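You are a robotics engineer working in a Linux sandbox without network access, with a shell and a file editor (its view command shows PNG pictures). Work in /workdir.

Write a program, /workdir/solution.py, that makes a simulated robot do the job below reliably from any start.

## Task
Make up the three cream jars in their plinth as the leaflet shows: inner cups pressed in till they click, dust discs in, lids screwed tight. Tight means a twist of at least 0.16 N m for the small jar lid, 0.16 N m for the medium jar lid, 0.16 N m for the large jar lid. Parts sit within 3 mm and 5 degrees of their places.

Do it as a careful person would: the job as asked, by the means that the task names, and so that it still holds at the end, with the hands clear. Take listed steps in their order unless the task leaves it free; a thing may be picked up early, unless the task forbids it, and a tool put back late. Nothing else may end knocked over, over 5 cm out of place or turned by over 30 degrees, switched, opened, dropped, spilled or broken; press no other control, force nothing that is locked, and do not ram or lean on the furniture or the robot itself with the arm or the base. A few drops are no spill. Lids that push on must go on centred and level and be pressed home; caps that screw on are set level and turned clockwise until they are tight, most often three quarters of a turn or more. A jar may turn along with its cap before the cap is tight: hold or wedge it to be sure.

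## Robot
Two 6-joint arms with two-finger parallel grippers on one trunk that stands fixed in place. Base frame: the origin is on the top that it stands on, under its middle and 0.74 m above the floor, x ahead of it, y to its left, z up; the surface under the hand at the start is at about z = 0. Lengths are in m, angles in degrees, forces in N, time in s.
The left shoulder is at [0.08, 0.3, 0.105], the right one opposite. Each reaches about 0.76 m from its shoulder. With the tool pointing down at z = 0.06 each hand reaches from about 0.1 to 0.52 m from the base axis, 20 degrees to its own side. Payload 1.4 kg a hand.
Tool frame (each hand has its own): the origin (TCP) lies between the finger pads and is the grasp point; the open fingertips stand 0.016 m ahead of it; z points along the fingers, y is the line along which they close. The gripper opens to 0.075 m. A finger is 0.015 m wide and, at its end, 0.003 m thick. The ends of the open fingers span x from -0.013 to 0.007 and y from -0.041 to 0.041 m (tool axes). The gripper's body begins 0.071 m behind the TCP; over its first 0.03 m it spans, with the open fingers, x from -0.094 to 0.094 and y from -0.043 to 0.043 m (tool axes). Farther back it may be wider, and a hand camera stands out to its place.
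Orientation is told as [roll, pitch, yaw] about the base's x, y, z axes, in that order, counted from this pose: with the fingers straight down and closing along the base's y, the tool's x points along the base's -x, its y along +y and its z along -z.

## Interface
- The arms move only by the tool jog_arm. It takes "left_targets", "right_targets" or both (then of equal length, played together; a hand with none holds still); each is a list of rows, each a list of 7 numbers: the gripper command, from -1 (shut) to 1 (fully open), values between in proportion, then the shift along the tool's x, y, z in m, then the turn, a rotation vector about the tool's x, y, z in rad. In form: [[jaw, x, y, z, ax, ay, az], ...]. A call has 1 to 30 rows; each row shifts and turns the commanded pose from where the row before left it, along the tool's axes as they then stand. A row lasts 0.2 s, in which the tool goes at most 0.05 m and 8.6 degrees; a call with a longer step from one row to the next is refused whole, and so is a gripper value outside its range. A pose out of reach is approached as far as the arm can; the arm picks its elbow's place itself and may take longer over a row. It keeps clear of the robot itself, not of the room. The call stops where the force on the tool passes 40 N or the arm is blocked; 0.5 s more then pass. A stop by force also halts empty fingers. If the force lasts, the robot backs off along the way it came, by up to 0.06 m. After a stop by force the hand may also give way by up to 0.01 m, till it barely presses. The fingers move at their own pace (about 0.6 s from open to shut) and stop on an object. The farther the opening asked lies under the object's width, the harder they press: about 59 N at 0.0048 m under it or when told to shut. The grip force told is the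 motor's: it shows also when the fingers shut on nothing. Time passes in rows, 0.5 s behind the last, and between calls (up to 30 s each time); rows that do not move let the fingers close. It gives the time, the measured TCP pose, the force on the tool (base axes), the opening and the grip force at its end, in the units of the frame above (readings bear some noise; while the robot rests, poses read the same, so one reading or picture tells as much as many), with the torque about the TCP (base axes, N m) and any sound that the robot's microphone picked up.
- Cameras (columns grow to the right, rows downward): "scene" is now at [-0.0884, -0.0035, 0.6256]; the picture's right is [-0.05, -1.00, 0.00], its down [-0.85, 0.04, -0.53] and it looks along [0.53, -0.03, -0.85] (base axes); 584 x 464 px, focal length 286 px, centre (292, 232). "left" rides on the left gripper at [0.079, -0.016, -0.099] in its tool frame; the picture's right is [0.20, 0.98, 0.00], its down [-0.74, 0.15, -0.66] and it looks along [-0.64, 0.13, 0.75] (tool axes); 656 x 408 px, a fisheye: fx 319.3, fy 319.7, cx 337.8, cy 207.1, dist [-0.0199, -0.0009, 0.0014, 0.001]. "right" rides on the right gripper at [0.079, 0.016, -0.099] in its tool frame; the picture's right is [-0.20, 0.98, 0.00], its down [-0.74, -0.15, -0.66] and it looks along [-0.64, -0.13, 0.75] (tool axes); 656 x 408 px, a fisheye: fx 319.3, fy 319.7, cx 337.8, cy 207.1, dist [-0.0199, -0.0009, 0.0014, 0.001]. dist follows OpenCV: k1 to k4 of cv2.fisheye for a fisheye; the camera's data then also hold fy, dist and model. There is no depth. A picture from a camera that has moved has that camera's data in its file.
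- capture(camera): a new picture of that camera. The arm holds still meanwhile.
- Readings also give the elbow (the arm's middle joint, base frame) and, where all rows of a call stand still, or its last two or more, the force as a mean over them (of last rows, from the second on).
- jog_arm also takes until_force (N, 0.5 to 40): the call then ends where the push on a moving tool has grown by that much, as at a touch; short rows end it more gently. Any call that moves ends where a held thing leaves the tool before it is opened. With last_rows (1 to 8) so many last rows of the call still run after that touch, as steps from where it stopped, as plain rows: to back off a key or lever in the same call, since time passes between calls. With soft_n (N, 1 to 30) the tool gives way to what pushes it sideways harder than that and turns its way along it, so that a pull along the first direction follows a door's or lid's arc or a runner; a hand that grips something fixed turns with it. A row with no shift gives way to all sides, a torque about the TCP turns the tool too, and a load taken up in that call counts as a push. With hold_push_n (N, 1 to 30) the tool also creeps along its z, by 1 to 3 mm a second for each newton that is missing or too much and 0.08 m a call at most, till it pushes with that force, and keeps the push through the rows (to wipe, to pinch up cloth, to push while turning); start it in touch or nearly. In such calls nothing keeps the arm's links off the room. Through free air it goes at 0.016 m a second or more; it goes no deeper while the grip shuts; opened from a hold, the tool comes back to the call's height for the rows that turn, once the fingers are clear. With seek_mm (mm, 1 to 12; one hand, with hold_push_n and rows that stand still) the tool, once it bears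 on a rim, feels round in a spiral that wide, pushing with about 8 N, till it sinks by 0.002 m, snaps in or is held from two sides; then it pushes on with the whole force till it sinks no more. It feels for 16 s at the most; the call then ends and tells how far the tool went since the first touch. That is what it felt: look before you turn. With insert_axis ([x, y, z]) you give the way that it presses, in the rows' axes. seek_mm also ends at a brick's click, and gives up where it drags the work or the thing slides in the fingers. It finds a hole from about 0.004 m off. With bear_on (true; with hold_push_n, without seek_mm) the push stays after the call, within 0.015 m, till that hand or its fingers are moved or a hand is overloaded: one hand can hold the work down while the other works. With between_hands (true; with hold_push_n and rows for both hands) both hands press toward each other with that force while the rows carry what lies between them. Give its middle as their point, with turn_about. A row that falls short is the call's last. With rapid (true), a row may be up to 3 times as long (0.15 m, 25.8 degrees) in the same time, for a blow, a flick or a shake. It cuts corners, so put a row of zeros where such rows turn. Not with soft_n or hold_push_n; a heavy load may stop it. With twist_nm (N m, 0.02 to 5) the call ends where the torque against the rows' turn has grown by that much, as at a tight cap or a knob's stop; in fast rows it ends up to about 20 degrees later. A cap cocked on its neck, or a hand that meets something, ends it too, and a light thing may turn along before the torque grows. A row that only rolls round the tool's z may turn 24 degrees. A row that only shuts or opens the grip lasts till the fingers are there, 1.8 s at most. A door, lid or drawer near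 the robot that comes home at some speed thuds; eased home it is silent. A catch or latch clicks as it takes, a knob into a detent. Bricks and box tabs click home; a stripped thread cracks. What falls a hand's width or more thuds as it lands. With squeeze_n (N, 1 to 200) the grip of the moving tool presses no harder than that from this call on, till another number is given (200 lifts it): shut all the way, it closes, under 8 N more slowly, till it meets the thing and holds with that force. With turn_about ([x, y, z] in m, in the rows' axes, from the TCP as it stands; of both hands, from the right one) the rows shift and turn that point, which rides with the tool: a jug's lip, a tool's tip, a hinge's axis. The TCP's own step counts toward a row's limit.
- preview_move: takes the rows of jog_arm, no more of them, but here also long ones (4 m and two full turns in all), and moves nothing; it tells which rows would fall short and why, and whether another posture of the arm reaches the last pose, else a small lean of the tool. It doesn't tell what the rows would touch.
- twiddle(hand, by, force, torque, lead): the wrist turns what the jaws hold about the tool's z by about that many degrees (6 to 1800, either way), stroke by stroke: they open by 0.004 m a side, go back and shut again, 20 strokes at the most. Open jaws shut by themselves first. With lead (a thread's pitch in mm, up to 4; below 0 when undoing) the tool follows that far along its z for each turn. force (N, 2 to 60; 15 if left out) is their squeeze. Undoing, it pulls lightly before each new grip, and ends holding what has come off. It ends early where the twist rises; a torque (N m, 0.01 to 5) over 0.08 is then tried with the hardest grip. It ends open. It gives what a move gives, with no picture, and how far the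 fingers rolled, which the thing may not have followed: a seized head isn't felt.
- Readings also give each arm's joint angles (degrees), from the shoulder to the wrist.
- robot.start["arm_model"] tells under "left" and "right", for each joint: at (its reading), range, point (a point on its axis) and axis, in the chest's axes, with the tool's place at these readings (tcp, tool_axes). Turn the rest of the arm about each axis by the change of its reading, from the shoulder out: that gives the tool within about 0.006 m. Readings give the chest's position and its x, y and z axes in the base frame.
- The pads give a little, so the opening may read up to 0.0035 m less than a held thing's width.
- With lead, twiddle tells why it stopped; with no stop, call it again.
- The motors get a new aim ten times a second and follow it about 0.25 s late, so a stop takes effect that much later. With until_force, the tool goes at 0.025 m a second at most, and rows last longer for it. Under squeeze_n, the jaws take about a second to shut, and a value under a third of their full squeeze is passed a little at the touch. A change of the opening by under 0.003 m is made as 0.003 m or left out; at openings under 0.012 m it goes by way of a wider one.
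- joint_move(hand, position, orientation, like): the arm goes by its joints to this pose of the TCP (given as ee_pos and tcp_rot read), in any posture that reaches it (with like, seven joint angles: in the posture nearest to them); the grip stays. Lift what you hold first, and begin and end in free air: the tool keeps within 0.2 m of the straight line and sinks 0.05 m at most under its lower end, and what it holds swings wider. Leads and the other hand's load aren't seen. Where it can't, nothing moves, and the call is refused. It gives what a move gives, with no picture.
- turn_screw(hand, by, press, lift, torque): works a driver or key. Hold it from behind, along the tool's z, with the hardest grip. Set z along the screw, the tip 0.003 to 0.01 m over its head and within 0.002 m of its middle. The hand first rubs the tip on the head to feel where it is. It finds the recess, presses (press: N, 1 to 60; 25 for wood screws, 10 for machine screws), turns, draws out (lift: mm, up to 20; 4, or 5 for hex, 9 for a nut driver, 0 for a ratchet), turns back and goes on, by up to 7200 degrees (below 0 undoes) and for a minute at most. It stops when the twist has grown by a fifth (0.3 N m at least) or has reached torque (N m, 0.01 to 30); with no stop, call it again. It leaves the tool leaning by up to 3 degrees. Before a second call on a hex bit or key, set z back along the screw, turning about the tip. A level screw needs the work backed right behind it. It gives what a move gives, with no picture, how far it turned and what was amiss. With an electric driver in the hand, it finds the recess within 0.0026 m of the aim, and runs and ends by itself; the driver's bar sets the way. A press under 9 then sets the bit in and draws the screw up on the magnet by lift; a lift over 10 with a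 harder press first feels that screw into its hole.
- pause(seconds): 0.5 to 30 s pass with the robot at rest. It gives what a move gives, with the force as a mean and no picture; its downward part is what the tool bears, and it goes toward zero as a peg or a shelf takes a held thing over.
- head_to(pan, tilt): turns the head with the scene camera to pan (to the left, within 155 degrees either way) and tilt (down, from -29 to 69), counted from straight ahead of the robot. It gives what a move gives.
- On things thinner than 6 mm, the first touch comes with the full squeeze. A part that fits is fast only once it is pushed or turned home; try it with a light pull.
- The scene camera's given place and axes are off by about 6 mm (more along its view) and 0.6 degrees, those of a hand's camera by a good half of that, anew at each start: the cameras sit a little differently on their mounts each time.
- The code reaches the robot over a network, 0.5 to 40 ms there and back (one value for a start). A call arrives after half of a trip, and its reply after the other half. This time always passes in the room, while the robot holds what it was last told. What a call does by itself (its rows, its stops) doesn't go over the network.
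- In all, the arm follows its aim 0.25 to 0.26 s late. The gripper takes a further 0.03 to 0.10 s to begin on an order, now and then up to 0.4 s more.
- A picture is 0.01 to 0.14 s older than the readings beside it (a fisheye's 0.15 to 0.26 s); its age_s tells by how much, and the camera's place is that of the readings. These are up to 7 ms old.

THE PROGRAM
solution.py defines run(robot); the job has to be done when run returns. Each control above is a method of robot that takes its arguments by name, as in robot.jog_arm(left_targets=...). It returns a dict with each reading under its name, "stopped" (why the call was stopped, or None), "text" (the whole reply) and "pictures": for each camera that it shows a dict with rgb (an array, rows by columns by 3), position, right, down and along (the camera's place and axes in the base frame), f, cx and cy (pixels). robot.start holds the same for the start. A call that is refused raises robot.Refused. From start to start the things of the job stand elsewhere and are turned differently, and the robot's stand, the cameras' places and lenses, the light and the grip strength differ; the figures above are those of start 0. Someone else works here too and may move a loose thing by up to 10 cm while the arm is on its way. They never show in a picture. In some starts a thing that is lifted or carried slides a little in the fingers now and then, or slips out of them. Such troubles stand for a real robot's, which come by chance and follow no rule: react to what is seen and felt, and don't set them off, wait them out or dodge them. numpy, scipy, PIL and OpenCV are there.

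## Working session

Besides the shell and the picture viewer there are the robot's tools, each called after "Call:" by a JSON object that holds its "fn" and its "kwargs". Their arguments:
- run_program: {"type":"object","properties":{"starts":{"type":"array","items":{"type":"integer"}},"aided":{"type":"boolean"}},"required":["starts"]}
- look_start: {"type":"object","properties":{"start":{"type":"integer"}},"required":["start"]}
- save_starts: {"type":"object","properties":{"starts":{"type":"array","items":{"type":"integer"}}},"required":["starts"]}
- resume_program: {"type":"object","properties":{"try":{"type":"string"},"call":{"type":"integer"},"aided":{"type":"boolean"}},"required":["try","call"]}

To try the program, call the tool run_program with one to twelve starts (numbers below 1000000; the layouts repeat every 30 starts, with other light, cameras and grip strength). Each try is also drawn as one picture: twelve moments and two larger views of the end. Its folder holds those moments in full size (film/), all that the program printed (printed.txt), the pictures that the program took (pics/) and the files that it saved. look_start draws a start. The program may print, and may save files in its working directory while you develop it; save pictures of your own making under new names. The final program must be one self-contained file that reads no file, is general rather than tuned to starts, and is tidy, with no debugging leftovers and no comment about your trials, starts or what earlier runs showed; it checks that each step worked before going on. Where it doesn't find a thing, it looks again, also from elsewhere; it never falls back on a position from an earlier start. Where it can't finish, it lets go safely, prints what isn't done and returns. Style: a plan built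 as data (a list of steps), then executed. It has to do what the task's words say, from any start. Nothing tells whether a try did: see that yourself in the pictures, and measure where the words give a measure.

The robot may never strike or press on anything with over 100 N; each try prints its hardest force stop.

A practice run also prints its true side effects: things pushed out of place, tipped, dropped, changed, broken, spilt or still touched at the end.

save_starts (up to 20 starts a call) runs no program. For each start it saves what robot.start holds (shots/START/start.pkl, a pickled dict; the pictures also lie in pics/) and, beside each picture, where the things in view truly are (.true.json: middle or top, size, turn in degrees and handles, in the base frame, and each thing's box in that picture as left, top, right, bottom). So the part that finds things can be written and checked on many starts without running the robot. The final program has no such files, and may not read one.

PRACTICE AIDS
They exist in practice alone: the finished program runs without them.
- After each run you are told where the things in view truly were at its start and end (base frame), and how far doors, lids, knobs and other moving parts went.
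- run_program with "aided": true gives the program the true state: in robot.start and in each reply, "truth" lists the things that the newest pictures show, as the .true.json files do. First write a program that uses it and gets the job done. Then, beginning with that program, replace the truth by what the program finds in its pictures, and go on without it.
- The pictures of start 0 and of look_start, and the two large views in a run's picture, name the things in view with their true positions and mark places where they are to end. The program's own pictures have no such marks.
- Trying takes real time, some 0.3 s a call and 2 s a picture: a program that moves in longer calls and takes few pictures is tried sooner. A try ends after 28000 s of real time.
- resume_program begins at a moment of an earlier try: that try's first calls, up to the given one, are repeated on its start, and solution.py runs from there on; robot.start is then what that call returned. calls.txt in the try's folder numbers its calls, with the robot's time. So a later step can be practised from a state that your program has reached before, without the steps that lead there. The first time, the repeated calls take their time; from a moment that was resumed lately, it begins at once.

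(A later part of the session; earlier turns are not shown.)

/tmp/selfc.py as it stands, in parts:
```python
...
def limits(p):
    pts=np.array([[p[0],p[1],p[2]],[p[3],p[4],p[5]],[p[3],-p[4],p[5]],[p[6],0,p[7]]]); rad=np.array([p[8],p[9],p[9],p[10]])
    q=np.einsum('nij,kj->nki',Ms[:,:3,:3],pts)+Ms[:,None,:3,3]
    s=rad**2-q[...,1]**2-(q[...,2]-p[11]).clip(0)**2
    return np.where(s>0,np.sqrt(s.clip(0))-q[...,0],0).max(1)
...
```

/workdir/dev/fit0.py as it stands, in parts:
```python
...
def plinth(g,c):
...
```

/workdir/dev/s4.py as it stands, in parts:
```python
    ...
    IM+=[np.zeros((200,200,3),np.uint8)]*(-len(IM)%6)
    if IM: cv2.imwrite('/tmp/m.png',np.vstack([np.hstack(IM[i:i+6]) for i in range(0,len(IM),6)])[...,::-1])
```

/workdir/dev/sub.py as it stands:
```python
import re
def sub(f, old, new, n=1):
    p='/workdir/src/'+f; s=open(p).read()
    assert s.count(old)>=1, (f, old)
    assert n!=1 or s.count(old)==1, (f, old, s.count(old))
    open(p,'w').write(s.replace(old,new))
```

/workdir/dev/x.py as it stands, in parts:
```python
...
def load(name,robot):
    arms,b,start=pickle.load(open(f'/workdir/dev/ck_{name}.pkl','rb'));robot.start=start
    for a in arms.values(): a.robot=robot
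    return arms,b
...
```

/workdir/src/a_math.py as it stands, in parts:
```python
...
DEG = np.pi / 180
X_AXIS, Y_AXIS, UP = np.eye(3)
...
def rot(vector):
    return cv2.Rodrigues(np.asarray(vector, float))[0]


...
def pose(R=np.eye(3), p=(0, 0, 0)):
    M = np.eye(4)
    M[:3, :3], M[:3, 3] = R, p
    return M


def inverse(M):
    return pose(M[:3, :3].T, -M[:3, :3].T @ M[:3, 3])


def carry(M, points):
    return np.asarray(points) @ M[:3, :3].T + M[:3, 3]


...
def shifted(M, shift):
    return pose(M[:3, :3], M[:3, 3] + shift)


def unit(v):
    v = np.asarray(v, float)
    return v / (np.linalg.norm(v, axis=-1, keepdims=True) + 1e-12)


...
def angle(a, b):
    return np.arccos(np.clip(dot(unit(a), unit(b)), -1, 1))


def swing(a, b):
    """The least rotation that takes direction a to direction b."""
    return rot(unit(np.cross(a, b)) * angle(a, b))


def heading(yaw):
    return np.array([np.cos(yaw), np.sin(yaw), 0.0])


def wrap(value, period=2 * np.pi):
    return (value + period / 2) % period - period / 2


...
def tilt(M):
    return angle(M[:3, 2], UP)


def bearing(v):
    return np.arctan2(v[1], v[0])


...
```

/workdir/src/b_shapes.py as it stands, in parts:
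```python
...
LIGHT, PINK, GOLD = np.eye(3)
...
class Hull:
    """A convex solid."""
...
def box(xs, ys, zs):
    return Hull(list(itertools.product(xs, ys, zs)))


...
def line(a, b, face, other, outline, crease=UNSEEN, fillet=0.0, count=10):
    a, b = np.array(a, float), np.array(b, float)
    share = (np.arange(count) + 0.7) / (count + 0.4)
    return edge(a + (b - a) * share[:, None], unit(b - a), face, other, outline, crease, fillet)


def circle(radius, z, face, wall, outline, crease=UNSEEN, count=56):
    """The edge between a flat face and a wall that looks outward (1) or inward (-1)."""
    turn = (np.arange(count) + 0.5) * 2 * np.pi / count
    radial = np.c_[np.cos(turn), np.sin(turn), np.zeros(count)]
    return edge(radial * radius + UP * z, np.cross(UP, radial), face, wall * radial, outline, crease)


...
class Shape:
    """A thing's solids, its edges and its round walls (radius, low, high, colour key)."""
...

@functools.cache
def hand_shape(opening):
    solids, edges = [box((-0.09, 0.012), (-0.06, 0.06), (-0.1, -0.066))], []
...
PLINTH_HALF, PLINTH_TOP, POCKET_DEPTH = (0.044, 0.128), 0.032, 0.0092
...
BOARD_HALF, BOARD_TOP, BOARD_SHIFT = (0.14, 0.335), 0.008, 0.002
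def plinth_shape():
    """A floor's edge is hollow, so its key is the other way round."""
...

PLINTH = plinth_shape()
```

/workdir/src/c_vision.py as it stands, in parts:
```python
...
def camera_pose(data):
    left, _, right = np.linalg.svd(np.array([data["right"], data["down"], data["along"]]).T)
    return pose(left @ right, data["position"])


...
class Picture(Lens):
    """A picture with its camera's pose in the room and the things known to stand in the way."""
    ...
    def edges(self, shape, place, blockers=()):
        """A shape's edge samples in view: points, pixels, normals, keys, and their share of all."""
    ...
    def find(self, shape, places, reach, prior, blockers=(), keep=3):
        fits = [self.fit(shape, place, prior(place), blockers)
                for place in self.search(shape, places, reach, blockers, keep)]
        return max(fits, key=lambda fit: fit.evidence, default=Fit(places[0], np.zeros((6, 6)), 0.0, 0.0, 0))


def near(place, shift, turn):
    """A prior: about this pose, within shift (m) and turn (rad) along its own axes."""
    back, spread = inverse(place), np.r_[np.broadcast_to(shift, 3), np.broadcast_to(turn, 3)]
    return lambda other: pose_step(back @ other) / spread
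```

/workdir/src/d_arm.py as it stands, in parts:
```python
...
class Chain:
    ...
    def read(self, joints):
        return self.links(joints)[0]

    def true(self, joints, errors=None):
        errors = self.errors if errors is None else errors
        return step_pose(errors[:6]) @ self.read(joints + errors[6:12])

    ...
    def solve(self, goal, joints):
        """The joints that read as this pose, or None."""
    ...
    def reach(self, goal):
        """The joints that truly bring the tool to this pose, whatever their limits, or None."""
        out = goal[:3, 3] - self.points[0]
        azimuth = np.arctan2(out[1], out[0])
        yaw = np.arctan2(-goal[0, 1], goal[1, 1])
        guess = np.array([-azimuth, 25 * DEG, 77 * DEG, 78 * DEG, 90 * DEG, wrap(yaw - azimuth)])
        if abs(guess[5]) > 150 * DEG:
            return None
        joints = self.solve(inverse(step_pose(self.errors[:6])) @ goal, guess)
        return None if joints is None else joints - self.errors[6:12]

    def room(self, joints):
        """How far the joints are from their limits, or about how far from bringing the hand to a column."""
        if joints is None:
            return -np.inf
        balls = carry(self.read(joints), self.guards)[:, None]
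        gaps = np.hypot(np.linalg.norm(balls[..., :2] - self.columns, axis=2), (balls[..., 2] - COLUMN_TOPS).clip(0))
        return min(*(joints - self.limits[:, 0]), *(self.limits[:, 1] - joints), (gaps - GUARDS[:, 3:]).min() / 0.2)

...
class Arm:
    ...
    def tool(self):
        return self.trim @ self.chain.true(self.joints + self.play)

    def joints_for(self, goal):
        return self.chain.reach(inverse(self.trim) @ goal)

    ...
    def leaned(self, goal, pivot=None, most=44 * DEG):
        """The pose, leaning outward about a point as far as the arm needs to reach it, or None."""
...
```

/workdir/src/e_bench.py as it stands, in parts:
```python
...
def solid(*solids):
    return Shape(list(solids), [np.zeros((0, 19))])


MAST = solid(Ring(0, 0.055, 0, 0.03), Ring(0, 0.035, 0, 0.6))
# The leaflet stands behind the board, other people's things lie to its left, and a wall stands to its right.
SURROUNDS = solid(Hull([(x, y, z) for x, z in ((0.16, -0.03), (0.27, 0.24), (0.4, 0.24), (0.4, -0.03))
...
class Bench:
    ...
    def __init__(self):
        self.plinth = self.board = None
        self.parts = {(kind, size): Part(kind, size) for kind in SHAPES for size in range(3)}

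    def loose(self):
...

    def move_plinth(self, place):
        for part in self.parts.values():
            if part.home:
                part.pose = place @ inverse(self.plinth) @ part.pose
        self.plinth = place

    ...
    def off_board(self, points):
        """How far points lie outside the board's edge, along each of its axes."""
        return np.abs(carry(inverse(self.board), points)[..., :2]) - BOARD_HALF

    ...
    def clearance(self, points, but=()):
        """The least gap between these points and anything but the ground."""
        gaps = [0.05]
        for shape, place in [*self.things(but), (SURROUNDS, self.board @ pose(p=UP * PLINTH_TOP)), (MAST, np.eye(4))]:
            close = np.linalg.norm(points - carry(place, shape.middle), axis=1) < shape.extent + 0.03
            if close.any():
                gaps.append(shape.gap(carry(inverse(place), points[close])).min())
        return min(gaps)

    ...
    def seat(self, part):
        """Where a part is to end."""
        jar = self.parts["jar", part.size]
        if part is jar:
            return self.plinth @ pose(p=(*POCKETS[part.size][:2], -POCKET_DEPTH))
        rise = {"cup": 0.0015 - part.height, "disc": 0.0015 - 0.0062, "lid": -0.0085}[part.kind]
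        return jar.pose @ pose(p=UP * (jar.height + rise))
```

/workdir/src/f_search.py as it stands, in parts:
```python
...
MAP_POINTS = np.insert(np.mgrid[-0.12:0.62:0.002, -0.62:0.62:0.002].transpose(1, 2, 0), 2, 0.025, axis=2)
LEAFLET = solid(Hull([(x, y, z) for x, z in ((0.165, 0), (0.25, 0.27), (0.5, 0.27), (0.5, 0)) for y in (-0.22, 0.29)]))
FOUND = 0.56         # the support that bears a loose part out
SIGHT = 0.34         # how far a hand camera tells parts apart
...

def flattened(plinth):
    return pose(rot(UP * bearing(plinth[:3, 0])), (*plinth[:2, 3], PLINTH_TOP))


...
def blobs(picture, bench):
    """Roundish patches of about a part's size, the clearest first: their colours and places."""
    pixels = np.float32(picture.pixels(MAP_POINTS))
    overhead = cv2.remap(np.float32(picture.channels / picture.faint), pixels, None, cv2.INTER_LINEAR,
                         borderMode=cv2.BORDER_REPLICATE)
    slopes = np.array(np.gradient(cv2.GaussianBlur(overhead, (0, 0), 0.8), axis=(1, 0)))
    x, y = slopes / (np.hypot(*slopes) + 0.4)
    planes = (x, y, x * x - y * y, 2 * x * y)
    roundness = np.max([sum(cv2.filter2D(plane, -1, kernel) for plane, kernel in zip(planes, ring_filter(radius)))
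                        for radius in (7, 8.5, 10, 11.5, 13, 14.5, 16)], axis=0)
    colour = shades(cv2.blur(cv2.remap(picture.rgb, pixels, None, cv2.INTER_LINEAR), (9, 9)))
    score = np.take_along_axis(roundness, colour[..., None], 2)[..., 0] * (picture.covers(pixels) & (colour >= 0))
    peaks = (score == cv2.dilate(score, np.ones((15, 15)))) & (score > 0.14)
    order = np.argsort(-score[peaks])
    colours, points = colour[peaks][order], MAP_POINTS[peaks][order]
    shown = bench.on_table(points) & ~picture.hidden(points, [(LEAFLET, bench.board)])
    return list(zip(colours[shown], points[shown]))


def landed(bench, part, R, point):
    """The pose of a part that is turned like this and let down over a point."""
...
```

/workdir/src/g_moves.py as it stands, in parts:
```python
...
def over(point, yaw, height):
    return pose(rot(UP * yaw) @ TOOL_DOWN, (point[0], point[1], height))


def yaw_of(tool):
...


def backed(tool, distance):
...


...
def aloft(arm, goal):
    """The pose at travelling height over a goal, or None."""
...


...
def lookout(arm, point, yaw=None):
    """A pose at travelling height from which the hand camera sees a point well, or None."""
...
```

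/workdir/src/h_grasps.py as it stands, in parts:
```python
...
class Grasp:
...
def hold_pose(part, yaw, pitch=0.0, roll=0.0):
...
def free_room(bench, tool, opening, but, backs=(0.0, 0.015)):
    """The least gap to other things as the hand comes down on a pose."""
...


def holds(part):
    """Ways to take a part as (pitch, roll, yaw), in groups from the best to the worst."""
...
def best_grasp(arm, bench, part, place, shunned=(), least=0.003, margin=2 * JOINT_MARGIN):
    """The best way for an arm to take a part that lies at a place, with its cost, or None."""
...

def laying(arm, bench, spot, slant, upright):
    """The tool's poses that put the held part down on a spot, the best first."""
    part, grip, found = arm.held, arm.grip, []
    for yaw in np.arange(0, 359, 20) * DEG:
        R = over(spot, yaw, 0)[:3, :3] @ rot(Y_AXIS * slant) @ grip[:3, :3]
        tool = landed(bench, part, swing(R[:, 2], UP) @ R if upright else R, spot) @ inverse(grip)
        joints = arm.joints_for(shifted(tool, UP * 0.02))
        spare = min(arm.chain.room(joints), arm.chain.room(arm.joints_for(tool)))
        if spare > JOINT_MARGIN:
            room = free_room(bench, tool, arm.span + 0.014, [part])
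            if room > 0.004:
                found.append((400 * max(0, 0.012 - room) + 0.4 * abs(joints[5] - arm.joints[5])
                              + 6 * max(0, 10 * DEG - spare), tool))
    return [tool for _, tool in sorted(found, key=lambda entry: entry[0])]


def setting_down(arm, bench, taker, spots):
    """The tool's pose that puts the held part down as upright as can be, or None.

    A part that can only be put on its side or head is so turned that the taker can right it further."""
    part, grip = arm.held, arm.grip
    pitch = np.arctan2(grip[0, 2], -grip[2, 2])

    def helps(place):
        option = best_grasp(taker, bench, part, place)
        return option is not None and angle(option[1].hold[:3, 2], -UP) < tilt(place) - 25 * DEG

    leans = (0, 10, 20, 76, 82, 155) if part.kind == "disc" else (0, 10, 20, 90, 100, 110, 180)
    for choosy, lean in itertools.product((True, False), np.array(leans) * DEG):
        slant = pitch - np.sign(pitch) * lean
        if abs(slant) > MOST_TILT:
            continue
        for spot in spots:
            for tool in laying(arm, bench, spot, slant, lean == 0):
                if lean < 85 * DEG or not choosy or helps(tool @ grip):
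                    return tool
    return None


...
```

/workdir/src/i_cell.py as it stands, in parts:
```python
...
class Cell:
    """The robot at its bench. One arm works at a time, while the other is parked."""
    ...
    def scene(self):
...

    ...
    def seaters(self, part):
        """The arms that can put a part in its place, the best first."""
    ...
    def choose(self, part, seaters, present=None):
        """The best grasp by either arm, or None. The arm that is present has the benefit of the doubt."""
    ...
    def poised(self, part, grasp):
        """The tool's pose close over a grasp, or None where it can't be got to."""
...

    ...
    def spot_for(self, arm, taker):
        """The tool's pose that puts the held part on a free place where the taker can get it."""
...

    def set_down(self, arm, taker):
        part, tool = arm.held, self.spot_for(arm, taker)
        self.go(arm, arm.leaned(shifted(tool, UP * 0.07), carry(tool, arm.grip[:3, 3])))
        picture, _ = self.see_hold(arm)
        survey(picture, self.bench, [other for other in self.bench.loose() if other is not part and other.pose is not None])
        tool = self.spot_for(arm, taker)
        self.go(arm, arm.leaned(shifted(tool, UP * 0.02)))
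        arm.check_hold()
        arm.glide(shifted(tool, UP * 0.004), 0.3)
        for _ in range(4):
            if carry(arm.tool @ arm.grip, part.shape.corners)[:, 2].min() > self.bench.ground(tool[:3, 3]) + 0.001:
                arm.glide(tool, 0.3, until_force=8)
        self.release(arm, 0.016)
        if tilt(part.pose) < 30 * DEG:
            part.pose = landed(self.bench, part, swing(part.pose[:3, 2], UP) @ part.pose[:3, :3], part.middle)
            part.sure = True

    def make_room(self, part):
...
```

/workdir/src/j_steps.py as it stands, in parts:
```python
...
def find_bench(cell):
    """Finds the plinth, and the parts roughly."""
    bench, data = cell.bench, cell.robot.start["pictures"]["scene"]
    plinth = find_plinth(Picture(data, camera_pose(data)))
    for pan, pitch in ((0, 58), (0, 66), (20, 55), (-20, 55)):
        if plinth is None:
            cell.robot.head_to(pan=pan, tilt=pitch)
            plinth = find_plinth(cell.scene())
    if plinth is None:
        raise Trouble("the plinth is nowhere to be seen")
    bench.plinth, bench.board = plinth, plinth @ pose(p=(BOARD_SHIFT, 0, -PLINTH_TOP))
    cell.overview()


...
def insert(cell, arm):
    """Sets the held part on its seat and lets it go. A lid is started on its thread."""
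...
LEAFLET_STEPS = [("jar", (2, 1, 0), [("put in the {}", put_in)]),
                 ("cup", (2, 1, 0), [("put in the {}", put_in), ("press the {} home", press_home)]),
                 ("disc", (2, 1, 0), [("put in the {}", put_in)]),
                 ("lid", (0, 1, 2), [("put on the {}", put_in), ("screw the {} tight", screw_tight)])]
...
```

```bash
cd /workdir && cat > dev/h1.py <<'EOF'
"plans every part's way to its seat from the true places; 'fall' makes parts lie at random"
import sys,pickle,json,time;sys.path.insert(0,'/workdir/src')
from j_steps import *
np.set_printoptions(precision=0,suppress=True)
class Rb: pass
def setup(s):
    rb=Rb(); rb.start=pickle.load(open(f'/workdir/shots/{s}/start.pkl','rb'))
    th={}
    for c in ('left','right','scene'): th.update({t['name']:t for t in json.load(open(f'/workdir/shots/{s}/pics/000_{c}.true.json'))['things']})
    cell=Cell(rb); b=cell.bench
    b.plinth=pose(p=(*th['jar plinth']['centre'][:2],PLINTH_TOP)); b.board=b.plinth@pose(p=(BOARD_SHIFT,0,-PLINTH_TOP))
    for p in b.parts.values():
        t=th.get(p.name)
        if not t: continue
        c=np.array(t['centre']); o=b.off_board(c); ax=int(o.argmax()); out=np.eye(3)[ax]*np.sign(carry(inverse(b.board),c)[ax])
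        p.pose=landed(b,p,rot(np.cross(UP,out)*t['tilt']*DEG)@rot(UP*t['yaw']*DEG),c); p.sure=True
    return cell
def plan(cell,p):
    b=cell.bench; seaters=cell.seaters(p); way=[]
    for _ in range(6):
        g=cell.choose(p,seaters)
        while g and cell.poised(p,g) is None:
            way.append('np'); cell.shunned.append((g.arm,p.pose@g.hold)); g=cell.choose(p,seaters)
        if g is None: return way+['NO GRASP t%.0f %s'%(tilt(p.pose)/DEG,p.middle*1e3)]
        a=g.arm; way.append('%s%.0f'%(a.side[0],angle(g.hold[:3,2],-UP)/DEG))
        if lookout(a,p.middle,yaw_of(p.pose@g.hold)) is None: way.append('NO LOOKOUT')
        a.joints=a.joints_for(p.pose@g.hold); a.held,a.grip,a.span,p.pose=p,inverse(g.settled),g.span,None
        if a in seaters and g.direct: a.held=None; return way
        try: tool=cell.spot_for(a,a if a in seaters else seaters[0])
        except Trouble: a.held=None; return way+['NO SPOT']
        up=a.leaned(shifted(tool,UP*.07),carry(tool,a.grip[:3,3]))
        if up is None or aloft(a,up) is None: way.append('NO ALOFT')
        place=tool@a.grip; a.held=None; t=tilt(place)/DEG; z=place[:3,2]
        end=0 if t<(84 if p.kind=='disc' else 30) else 155 if p.kind=='disc' else 90 if t<130 else 180
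        way.append('>%.0f'%t)
        p.pose=landed(b,p,rot(unit(np.cross(UP,z))*(end-t)*DEG)@place[:3,:3],carry(place,p.shape.middle))
    return way+['ENDLESS']
rng=np.random.default_rng(int(sys.argv[2])); fall=len(sys.argv)>3
for s in range(int(sys.argv[1]),30,2):
    cell=setup(s); b=cell.bench; out=[]; t0=time.time()
    for kind,sizes,_ in LEAFLET_STEPS:
        for size in sizes:
            p=b.parts[kind,size]; cell.shunned.clear()
            if p.pose is not None:
                if fall and rng.random()<.3:
                    ax=heading(rng.uniform(0,7)); t=155 if kind=='disc' else rng.choice([90,180])
                    p.pose=landed(b,p,rot(ax*t*DEG)@rot(UP*bearing(ax)),p.middle); w=[f'[{t}]']+plan(cell,p)
                else: w=[] if fall else plan(cell,p)
                if len(w)>(3 if not fall else 0) or any(x[0] in 'NE' for x in w): out.append(p.name[0]+kind+' '+' '.join(w))
            p.pose=b.seat(p); p.home=True
    print(s,'%.0fs'%(time.time()-t0),'; '.join(out),flush=True)
EOF
(OMP_NUM_THREADS=1 timeout 550 python3 dev/h1.py 0 0 > /tmp/h0.txt 2>&1 & OMP_NUM_THREADS=1 timeout 550 python3 dev/h1.py 1 0 > /tmp/h1.txt 2>&1; wait); cat /tmp/h0.txt /tmp/h1.txt | cut -c1-250
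```

```text
0 6s 
2 6s 
4 5s 
6 6s 
8 5s 
10 8s 
12 7s mlid NO GRASP t0 [ 522. -281.   12.]
14 5s 
16 6s 
18 6s 
20 6s 
22 9s mcup r90 >90 np l58 >20 r0
24 8s ldisc l16 >0 l0 >0 l0 >0 l0 >0 l0 >0 l0 >0 ENDLESS; llid NO GRASP t0 [ 480. -347.   12.]
26 6s 
28 7s mlid NO GRASP t0 [ 526. -233.   12.]
1 6s 
3 7s 
5 5s 
7 6s sdisc NO GRASP t0 [  94. -155.    8.]
9 6s 
11 8s 
13 7s sdisc r0 >0 r0 >0 r0 >0 r0 >0 r0 >0 r0 >0 ENDLESS
15 7s slid np r8 >0 l0; mlid NO GRASP t0 [ 530. -256.   12.]
17 6s 
19 5s scup l90 >90 l58 >20 l0
21 6s 
23 5s 
25 7s mlid NO GRASP t0 [ 524. -373.   12.]
27 6s 
29 6s 
```

```bash
cd /workdir && cat > /tmp/d1.py <<'EOF'
import sys; sys.argv=['x','99','0']
exec(open('/workdir/dev/h1.py').read())
L=[];others=[]
for s in range(30):
    th={t['name']:t for t in json.load(open(f'/workdir/shots/{s}/pics/000_scene.true.json'))['things']}
    c=np.array(th['jar plinth']['centre']); t=th['cream jar leaflet']; L.append([*(np.array(t['centre'])-c)[:2]*1e3,t['yaw'],*np.array(t['size'])*1e3])
    others+=[(n,tuple(((np.array(t['centre'])-c)*1e3).round()),t.get('top_z'),t.get('size')) for n,t in th.items() if not any(k in n for k in ('jar','cup','disc','board'))]
print(np.array(L).min(0),np.array(L).max(0)); print(sorted(set(map(str,others)))[:8], len(others))
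for s,kind,size in ((13,'disc',0),(24,'disc',2),(7,'disc',0)):
    cell=setup(s); b=cell.bench
    for q in b.parts.values():
        if q.kind in('jar','cup'): q.pose=b.seat(q); q.home=True
    p=b.parts[kind,size]; seaters=cell.seaters(p); print(s,p.middle*1e3,b.plinth[:3,3]*1e3,[a.side for a in seaters])
    plan(cell,p)
    if p.pose is None: continue
    print('  at',p.middle*1e3,bearing(p.pose[:3,0])/DEG,[(o and (round(o[0],1),round(angle(o[1].hold[:3,2],-UP)/DEG))) for o in (best_grasp(a,b,p,p.pose) for a in cell.arms)])
    a=cell.arms[1]
    if s==7:
        for grp in list(holds(p))[:14]:
            print([ '%d/%d/%d:%.0f'%(pi/DEG,r/DEG,y/DEG,a.chain.room(a.joints_for(p.pose@hold_pose(p,y,pi,r)))/DEG) for pi,r,y in grp if a.chain.room(a.joints_for(p.pose@hold_pose(p,y,pi,r)))>0])
EOF
OMP_NUM_THREADS=1 python3 /tmp/d1.py | cut -c1-700
```

```text
[256. -42. -92. 420. 193. 265.] [277. 107. -87. 420. 193. 265.]
["('teal t-shirt', (np.float64(104.0), np.float64(523.0), np.float64(24.0)), 0.144, None)"] 30
13 [ 211. -149.   16.] [293.  -5.  32.] ['left']
  at [120. -75.   8.] -100.0 [(np.float64(7.0), 24), (np.float64(0.0), 0)]
24 [407.  95.  16.] [293. -55.  32.] ['right']
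  at [195. -30.  16.] -80.00000000000003 [(np.float64(0.1), 0), None]
7 [  94. -155.    8.] [343.  45.  32.] ['left']
  at [  94. -155.    8.] 112.0 [None, None]
[]
[]
[]
[]
[]
[]
[]
[]
[]
[]
[]
[]
[]
[]
```

```bash
cd /workdir && cat > /tmp/d1.py <<'EOF'
import sys; sys.argv=['x','99','0']
exec(open('/workdir/dev/h1.py').read())
cell=setup(7); b=cell.bench; p=b.parts['disc',0]; a=cell.arms[1]; print(a.chain.limits.T/DEG)
for pi in (0,16,-16,32,-32):
  for y in (0,180):
    j=a.joints_for(p.pose@hold_pose(p,y*DEG,pi*DEG)); print(pi,y,j if j is None else j/DEG, a.chain.room(j)/DEG)
for s,z in ((12,1),(24,2),(28,1),(15,1),(25,1)):
    th={t['name']:t for t in json.load(open(f'/workdir/shots/{s}/pics/000_scene.true.json'))['things']}
    cell=setup(s); b=cell.bench; p=b.parts['lid',z]; a=cell.arms[1]; c=np.array(th['jar plinth']['centre'])
    print(s,(p.middle-c)*1e3,'leaflet',(np.array(th['cream jar leaflet']['centre'])-c)*1e3,'r %.0f'%(1e3*np.linalg.norm(p.middle-a.base)),[ '%.0f'%(a.chain.room(a.joints_for(p.pose@hold_pose(p,y*DEG)))/DEG) for y in range(0,360,45)],['%.0f'%(1e3*free_room(b,p.pose@hold_pose(p,y*DEG),.062,[p])) for y in range(0,360,45)])
EOF
OMP_NUM_THREADS=1 python3 /tmp/d1.py | cut -c1-300
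```

```text
[[-148.  -88.   20.  -88.    2. -118.]
 [ 173.  118.  175.   88.  178.  118.]]
0 0 [ -95. -109.  133.  156.   91.  153.] -68.42977023268497
0 180 [ 64. -34. 151.  64.  89. 132.] -15.942652345742859
16 0 [ -90. -114.  122.  158.   85.  159.] -69.65808275347594
16 180 [ 42. -44. 158.  60.  74. 111.] -15.749218690625163
-16 0 [ 75. -31. 149.  50.  80. 325.] -206.62971320002936
-16 180 [ 78. -19. 142.  70.  98. 147.] -28.94736084370564
32 0 None -inf
32 180 [ 16. -38. 164.  58.  58.  83.] -15.623182744832203
-32 0 [ 60. -45. 156.  49.  64. 312.] -194.46303483418552
-32 180 None -inf
12 [ 179. -326.   -8.] leaflet [265.  30. 113.] r 463 ['10', '-146', '-99', '-inf', '-123', '14', '5', '2'] ['-61', '-33', '-27', '-58', '-63', '-23', '-30', '-55']
24 [ 187. -292.   -8.] leaflet [270.  19. 113.] r 423 ['21', '17', '16', '20', '-139', '-inf', '-inf', '-131'] ['-44', '-53', '-69', '-70', '-43', '-49', '-72', '-72']
28 [ 183. -278.   -8.] leaflet [272.  65. 113.] r 471 ['-inf', '-121', '12', '1', '-inf', '6', '-148', '-101'] ['-70', '-63', '-44', '-64', '-67', '-62', '-42', '-58']
15 [ 187. -301.   -8.] leaflet [275. -25. 113.] r 472 ['-144', '7', '-inf', '-2', '11', '-125', '-inf', '-97'] ['-42', '-45', '-60', '-68', '-53', '-42', '-62', '-70']
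25 [ 181. -318.   -8.] leaflet [256.  18. 113.] r 470 ['-inf', '-102', '-149', '6', '-inf', '2', '13', '-120'] ['-39', '-58', '-49', '-33', '-45', '-56', '-52', '-34']
```

View /workdir/shots/28/pics/000_right.png

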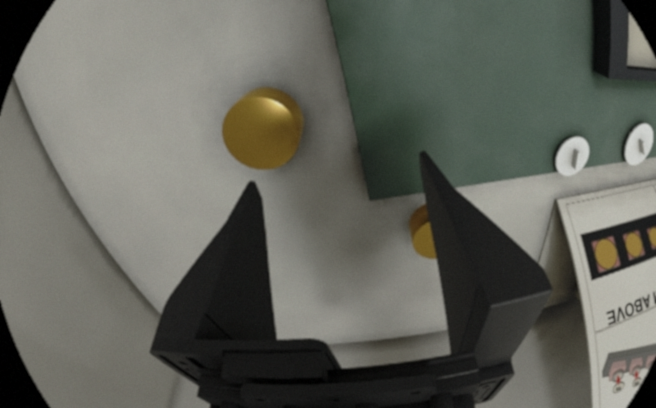

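```bash
cd /workdir && cat > /tmp/d2.py <<'EOF'
import sys; sys.argv=['x','99','0']
exec(open('/workdir/dev/h1.py').read())
cell=setup(7); a=cell.arms[1]; c=a.chain; print(c.points*1e3, carry(inverse(c.tool),c.points)*1e3)
for z in (.02,.13):
    j=c.home
    for r in np.r_[.32:.07:-.04,.12:.5:.06]:
        j=c.solve(over(a.base+r*heading(0),0,z),j); print(z,'%.2f'%r,j/DEG)
        if j is None: break
# leaflet
def leaf(xt,h=.265,w=.21,xb=-.096):
    n=unit([-h,0,xt-xb]); 
    return Shape([Hull([(x,y,z) for x,z in((xb,0),(xt,h),(xt+.004,h),(xb+.004,0)) for y in(-w,w)])],
      [line((xt,-w,h),(xt,w,h),n,X_AXIS,LIGHT,count=24)]+[line((xb,y,0),(xt,y,h),n,np.sign(y)*Y_AXIS*.01+X_AXIS,LIGHT,count=20) for y in(-w,w)])
T=[]
for s in (0,7,19,28):
    st=pickle.load(open(f'/workdir/shots/{s}/start.pkl','rb')); d=st['pictures']['scene']; pic=Picture(d,camera_pose(d))
    th={t['name']:t for t in json.load(open(f'/workdir/shots/{s}/pics/000_scene.true.json'))['things']}; t=th['cream jar leaflet']
    P=pose(rot(UP*(t['yaw']+90)*DEG),(*t['centre'][:2],0)); im=cv2.resize(d['rgb'],None,fx=2,fy=2)[...,::-1].copy()
    for xt,col in((0,(0,0,255)),(.04,(0,255,0))):
        for p in pic.edges(leaf(xt),P)[1]: cv2.circle(im,tuple(np.int32(p*2)),2,col,-1)
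    T.append(im[:440,260:900])
cv2.imwrite('/tmp/m.png',np.vstack([np.hstack(T[:2]),np.hstack(T[2:])]))
EOF
OMP_NUM_THREADS=1 python3 /tmp/d2.py | cut -c1-300
```

```text
[[  60. -300.   64.]
 [  80. -300.  105.]
 [ 197. -299.  342.]
 [ 448. -297.  360.]
 [ 486. -297.  284.]
 [ 445. -297.  250.]] [[ 335.   -5.   67.]
 [ 316.   -5.   25.]
 [ 207.   -2. -215.]
 [ -44.    0. -240.]
 [ -83.    0. -166.]
 [ -44.    0. -131.]]
0.02 0.32 [ -0.  24. 100.  56.  90.  -0.]
0.02 0.28 [ -0.  16. 111.  53.  90.  -0.]
0.02 0.24 [ -0.   8. 121.  51.  90.  -0.]
0.02 0.20 [ -0.  -1. 130.  51.  90.  -0.]
0.02 0.16 [ -0. -10. 138.  52.  90.  -0.]
0.02 0.12 [ -0. -20. 145.  55.  90.  -0.]
0.02 0.08 [ -0. -32. 151.  60.  90.  -0.]
0.02 0.12 [ -0. -20. 145.  55.  90.  -0.]
0.02 0.18 [ -0.  -5. 134.  51.  90.  -0.]
0.02 0.24 [ -0.   8. 121.  51.  90.  -0.]
0.02 0.30 [ -0.  20. 106.  55.  90.  -0.]
0.02 0.36 [-0. 32. 87. 61. 90. -0.]
0.02 0.42 [-0. 47. 62. 71. 90. -0.]Traceback (most recent call last):
  File "/tmp/d2.py", line 7, in <module>
    j=c.solve(over(a.base+r*heading(0),0,z),j); print(z,'%.2f'%r,j/DEG)
                                                                 ~^~~~
TypeError: unsupported operand type(s) for /: 'NoneType' and 'float'
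```

View /tmp/m.png

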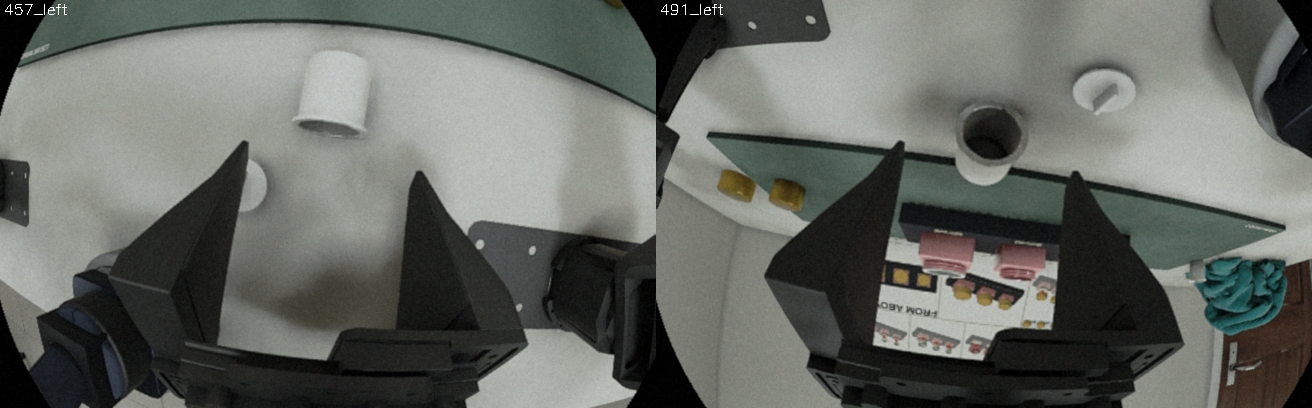

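```bash
cd /workdir && cat > /tmp/e3.py <<'EOF'
exec(open('/workdir/dev/sub.py').read())
sub('d_arm.py','''        out = goal[:3, 3] - self.points[0]
        azimuth = np.arctan2(out[1], out[0])
        yaw = np.arctan2(-goal[0, 1], goal[1, 1])
        guess = np.array([-azimuth, 25 * DEG, 77 * DEG, 78 * DEG, 90 * DEG, wrap(yaw - azimuth)])
        if abs(guess[5]) > 150 * DEG:
''','''        out = carry(goal @ inverse(self.tool), self.points[3]) - self.points[0]
        shoulder, elbow = (np.interp(np.hypot(*out[:2]), (0.12, 0.36, 0.47), angles) * DEG
                           for angles in ((-32, 21, 45), (140, 90, 55)))
        lean = np.arcsin(np.clip(goal[:3, 2] @ heading(bearing(out)), -1, 1))
        roll = wrap(np.arctan2(-goal[0, 1], goal[1, 1]) - bearing(out))
        guess = np.array([-bearing(out), shoulder, elbow, np.pi - shoulder - elbow - lean, np.pi / 2, roll])
        if abs(roll) > 145 * DEG:
''')
EOF
python3 /tmp/e3.py; sed -i '/^for z in (.02,.13)/,/break$/d' /tmp/d2.py; OMP_NUM_THREADS=1 python3 /tmp/d2.py | tail -1
```

```text
 [ -44.    0. -131.]]
```

View /tmp/m.png

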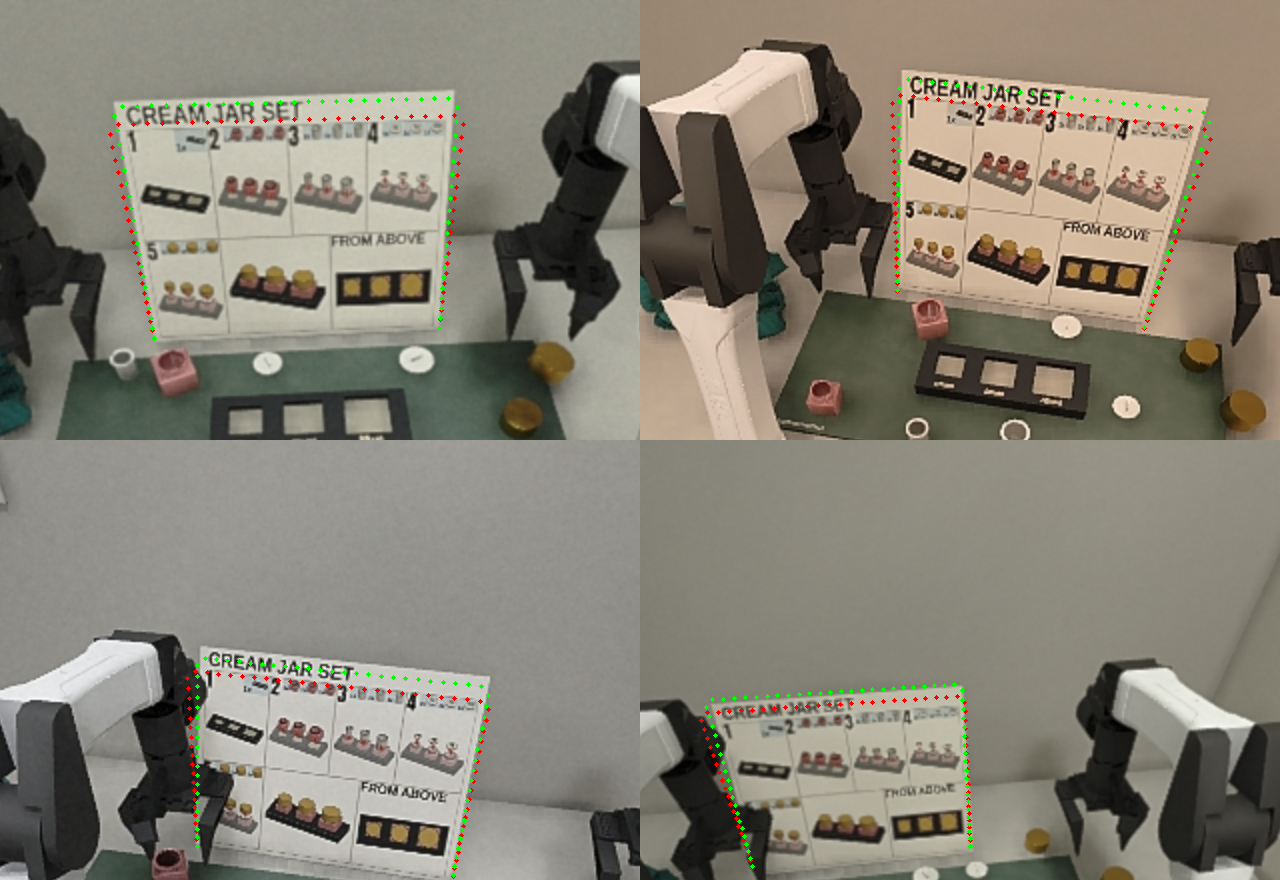

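```bash
cd /workdir && cat > /tmp/e4.py <<'EOF'
exec(open('/workdir/dev/sub.py').read())
sub('b_shapes.py','''PLINTH = plinth_shape()''','''def leaflet_shape(half, margin):
    """The leaflet leans back from the middle of its foot."""
    back, high = 0.153, 0.265
    face = unit([-high, 0, back])
    edges = [line((back, -half, high), (back, half, high), face, X_AXIS, LIGHT, count=24)]
    edges += [line((0, y, 0), (back, y, high), face, X_AXIS + y * Y_AXIS / 20, LIGHT, count=20) for y in (-half, half)]
    section = ((-margin, 0), (back - margin, high + margin), (back + 0.04, high + margin), (back + 0.04, 0))
    return Shape([Hull([(x, side * (half + margin), z) for x, z in section for side in (1, -1)])], edges)


PLINTH = plinth_shape()
LEAFLET_HALF, LEAFLET_NEAR = 0.21, (0.168, 0.03, 0)      # about where it stands from the board's middle''')
s=open('/workdir/src/e_bench.py').read()
a=s.index('# The leaflet stands behind'); b=s.index('@functools.cache\ndef hand_points')
s=s[:a]+'''# In the board's frame: other people's things lie to its left, and a wall stands to its right.
SURROUNDS = solid(box((-0.03, 0.3), (0.375, 0.7), (0, 0.09)), box((0.02, 0.3), (0.43, 0.7), (0, 0.147)),
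                  box((-0.6, 0.4), (-0.8, -0.67), (0, 0.5)))


'''+s[b:]
s=s.replace('''        self.plinth = self.board = None
''','''        self.plinth = self.board = None
        self.leaflet = None      # its shape and its pose
''').replace("(SURROUNDS, self.board @ pose(p=UP * PLINTH_TOP)), (MAST","self.leaflet, (SURROUNDS, self.board), (MAST")
s=s.replace('''    def move_plinth(self, place):''','''    def lay_out(self, plinth):
        """Starts from the plinth's place. The leaflet is taken to be wide until it has been seen."""
        self.plinth, self.board = plinth, plinth @ pose(p=(BOARD_SHIFT, 0, -PLINTH_TOP))
        self.leaflet = leaflet_shape(LEAFLET_HALF + 0.08, 0.015), self.board @ pose(p=LEAFLET_NEAR)

    def move_plinth(self, place):''')
open('/workdir/src/e_bench.py','w').write(s)
sub('f_search.py','''LEAFLET = solid(Hull([(x, y, z) for x, z in ((0.165, 0), (0.25, 0.27), (0.5, 0.27), (0.5, 0)) for y in (-0.22, 0.29)]))
''','')
sub('f_search.py','[(LEAFLET, bench.board)])','[bench.leaflet], -0.01)')
sub('f_search.py','''def flattened(plinth):''','''def find_leaflet(picture, bench):
    """Notes the leaflet's pose from a picture of the whole bench, if it shows there."""
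    usual = bench.board @ pose(p=LEAFLET_NEAR)
    guesses = [usual @ pose(rot(UP * turn * DEG), Y_AXIS * y) for y in np.arange(-0.12, 0.13, 0.04) for turn in (-4, 0, 4)]
    upright = near(usual, (0.01, 0.1, 0.001), (0.002, 0.002, 0.05))
    fit = picture.find(leaflet_shape(LEAFLET_HALF, 0.0), guesses, 0.03, lambda _: upright)
    if fit.support > 0.45 and fit.breadth > 0.12:
        bench.leaflet = leaflet_shape(LEAFLET_HALF, 0.012), fit.pose
    return fit


def flattened(plinth):''')
sub('j_steps.py','''    bench.plinth, bench.board = plinth, plinth @ pose(p=(BOARD_SHIFT, 0, -PLINTH_TOP))
''','''    bench.lay_out(plinth)
    find_leaflet(cell.scene(), bench)
''')
sub('h_grasps.py','''    A part that can only be put on its side or head is so turned that the taker can right it further."""''',
'''    If it can be, the part is so turned that the taker can pick it up square, or else right it further."""''')
sub('h_grasps.py','''    def helps(place):
        option = best_grasp(taker, bench, part, place)
        return option is not None and angle(option[1].hold[:3, 2], -UP) < tilt(place) - 25 * DEG
''','''    def helps(place):
        place = stood_up(bench, part, place) if tilt(place) < 84 * DEG else place
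        option = best_grasp(taker, bench, part, place)
        return option is not None and (option[1].direct or angle(option[1].hold[:3, 2], -UP) < tilt(place) - 25 * DEG)
''')
sub('h_grasps.py','if lean < 85 * DEG or not choosy or helps(tool @ grip):','if not choosy or helps(tool @ grip):')
sub('h_grasps.py','''def laying(''','''def stood_up(bench, part, place):
    return landed(bench, part, swing(place[:3, 2], UP) @ place[:3, :3], carry(place, part.shape.middle))


def laying(''')
sub('i_cell.py','''        if tilt(part.pose) < 30 * DEG:
            part.pose = landed(self.bench, part, swing(part.pose[:3, 2], UP) @ part.pose[:3, :3], part.middle)
            part.sure = True
''','''        if tilt(part.pose) < 30 * DEG:
            part.pose, part.sure = stood_up(self.bench, part, part.pose), True
''')
p='/workdir/dev/h1.py'; s=open(p).read()
s=s.replace("b.plinth=pose(p=(*th['jar plinth']['centre'][:2],PLINTH_TOP)); b.board=b.plinth@pose(p=(BOARD_SHIFT,0,-PLINTH_TOP))",
"""b.lay_out(pose(p=(*th['jar plinth']['centre'][:2],PLINTH_TOP)))
    d=rb.start['pictures']['scene']; f=find_leaflet(Picture(d,camera_pose(d)),b); t=th['cream jar leaflet']
    cell.note='leaf s%.2f b%.2f %s %.0f'%(f.support,f.breadth,(f.pose[:2,3]-t['centre'][:2]+[.096,0])*1e3,bearing(f.pose[:3,0])/DEG-t['yaw']-90)""").replace("print(s,'%.0fs'%(time.time()-t0),","print(s,'%.0fs'%(time.time()-t0),'' if fall else cell.note,")
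open(p,'w').write(s)
EOF
python3 /tmp/e4.py; (OMP_NUM_THREADS=1 timeout 550 python3 dev/h1.py 0 0 > /tmp/h0.txt 2>&1 & OMP_NUM_THREADS=1 timeout 550 python3 dev/h1.py 1 0 > /tmp/h1.txt 2>&1; wait); cat /tmp/h0.txt /tmp/h1.txt | cut -c1-250
```

```text
0 6s leaf s0.96 b0.40 [0. 1.] 1 
2 5s leaf s0.57 b0.21 [11. -1.] 0 
4 6s leaf s0.90 b0.38 [-8. -5.] 1 
6 5s leaf s0.84 b0.37 [4. 3.] 1 
8 6s leaf s0.92 b0.38 [4. 1.] -2 
10 9s leaf s0.93 b0.40 [-1.  8.] -1 ljar np NO GRASP t0 [255. 389.  23.]
12 7s leaf s0.92 b0.40 [ -5. -17.] -1 
14 6s leaf s0.70 b0.30 [ 6. -8.] -1 
16 7s leaf s0.95 b0.40 [ 2. -2.] -1 
18 6s leaf s0.91 b0.40 [8. 1.] 1 
20 6s leaf s0.55 b0.18 [-15.  -0.] -1 
22 9s leaf s0.85 b0.39 [2. 5.] -0 mcup r90 >90 r58 >20 r0
24 6s leaf s0.70 b0.33 [-14.  -4.] 1 
26 7s leaf s0.66 b0.26 [21.  8.] -1 
28 6s leaf s0.68 b0.28 [-21.  -3.] 1 
1 6s leaf s0.73 b0.34 [-5. -9.] 0 
3 6s leaf s0.95 b0.40 [-3. 17.] -1 
5 5s leaf s0.97 b0.39 [-6. -0.] -1 
7 6s leaf s0.96 b0.39 [13.  3.] 1 sdisc NO GRASP t0 [  94. -155.    8.]
9 6s leaf s0.67 b0.28 [ 7. 15.] -0 
11 6s leaf s0.79 b0.37 [6. 6.] 0 
13 6s leaf s0.96 b0.40 [0. 3.] -1 
15 7s leaf s0.93 b0.38 [-2. 10.] 0 slid np r8 >0 l0
17 6s leaf s0.78 b0.26 [ -7. -11.] 1 
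19 6s leaf s0.69 b0.30 [17.  6.] -1 scup l90 >90 l58 >20 l0
21 6s leaf s0.79 b0.37 [-15.   6.] -0 
23 6s leaf s0.89 b0.39 [-9. -5.] 2 
25 6s leaf s0.96 b0.40 [-15.  -3.] -1 
27 6s leaf s0.77 b0.36 [-6.  2.] 1 
29 6s leaf s0.92 b0.39 [-14.   1.] -0 
```

```bash
cd /workdir && cat > /tmp/d1.py <<'EOF'
import sys; sys.argv=['x','99','0']
exec(open('/workdir/dev/h1.py').read())
for s,kind,z,k in ((7,'disc',0,1),(10,'jar',2,0)):
  cell=setup(s); b=cell.bench; p=b.parts[kind,z]; a=cell.arms[k]; print(s,p.middle*1e3,bearing(p.pose[:3,0])/DEG,b.plinth[:3,3]*1e3)
  for pi in (0,16,-16,32,-32):
    for y in np.arange(0,360,p.period/DEG):
      T=p.pose@hold_pose(p,y*DEG,pi*DEG); j=a.joints_for(T)
      if j is not None:
        G=a.leaned(backed(T,.05),T[:3,3])
        print(pi,y, j/DEG, '%.0f'%(a.chain.room(j)/DEG),'free %.0f'%(1e3*free_room(b,T,p.width+.017,[p])),G is not None,G is not None and aloft(a,G) is not None)
EOF
OMP_NUM_THREADS=1 python3 /tmp/d1.py | cut -c1-300
```

```text
7 [  94. -155.    8.] 112.0 [343.  45.  32.]
0 0.0 [ -95. -109.  133.  156.   91.  153.] -68 free 13 False False
0 180.0 [ 64. -34. 151.  64.  89. 132.] -16 free 13 False False
16 0.0 [-270.    2.  131.   62.   95.  -21.] -122 free -2 False False
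16 180.0 [ 42. -44. 158.  60.  74. 111.] -16 free 13 False False
-16 0.0 [ 75. -31. 149.  50.  80. 325.] -207 free 13 False False
32 0.0 [-267.   18.  122.   71.   99.  -16.] -119 free -24 False False
32 180.0 [ 16. -38. 164.  58.  58.  83.] -16 free 14 False False
-32 0.0 [ 60. -45. 156.  49.  64. 312.] -194 free 13 False False
10 [255. 389.  23.] 114.0 [293.  -5.  32.]
0 0.0 [-36.  -8. 132.  56.  91.  78.] 25 free -33 True True
0 180.0 [-13.  -8. 133.  56.  90. -79.] 25 free -33 True True
0 270.0 [-24.   1. 124.  55.  90.  -0.] 13 free -17 True True
16 0.0 [-47.  -1. 131.  57.  76.  66.] 26 free -33 True True
16 180.0 [ -1.  -1. 131.  57. 105. -67.] 26 free -33 True True
16 270.0 [-24.  17. 111.  68.  90.  -0.] 20 free -32 True True
-16 0.0 [-23.  -9. 132.  58. 106.  91.] 25 free -33 True True
-16 180.0 [-26.  -9. 132.  58.  74. -92.] 25 free -32 True True
-16 270.0 [-24. -15. 138.  42.  90.  -1.] 6 free -5 True True
32 0.0 [-56.  10. 128.  61.  64.  54.] 27 free -30 True True
32 180.0 [  7.  10. 128.  60. 117. -55.] 26 free -33 True True
32 270.0 [-24.  32.  99.  82.  91.  -0.] 6 free -57 True True
-32 0.0 [-10.  -4. 131.  63. 121. 107.] 11 free -32 True True
-32 180.0 [ -39.   -4.  130.   64.   60. -107.] 11 free -33 True True
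-32 270.0 [-25. -33. 151.  30.  90.  -1.] 2 free 9 False False
```

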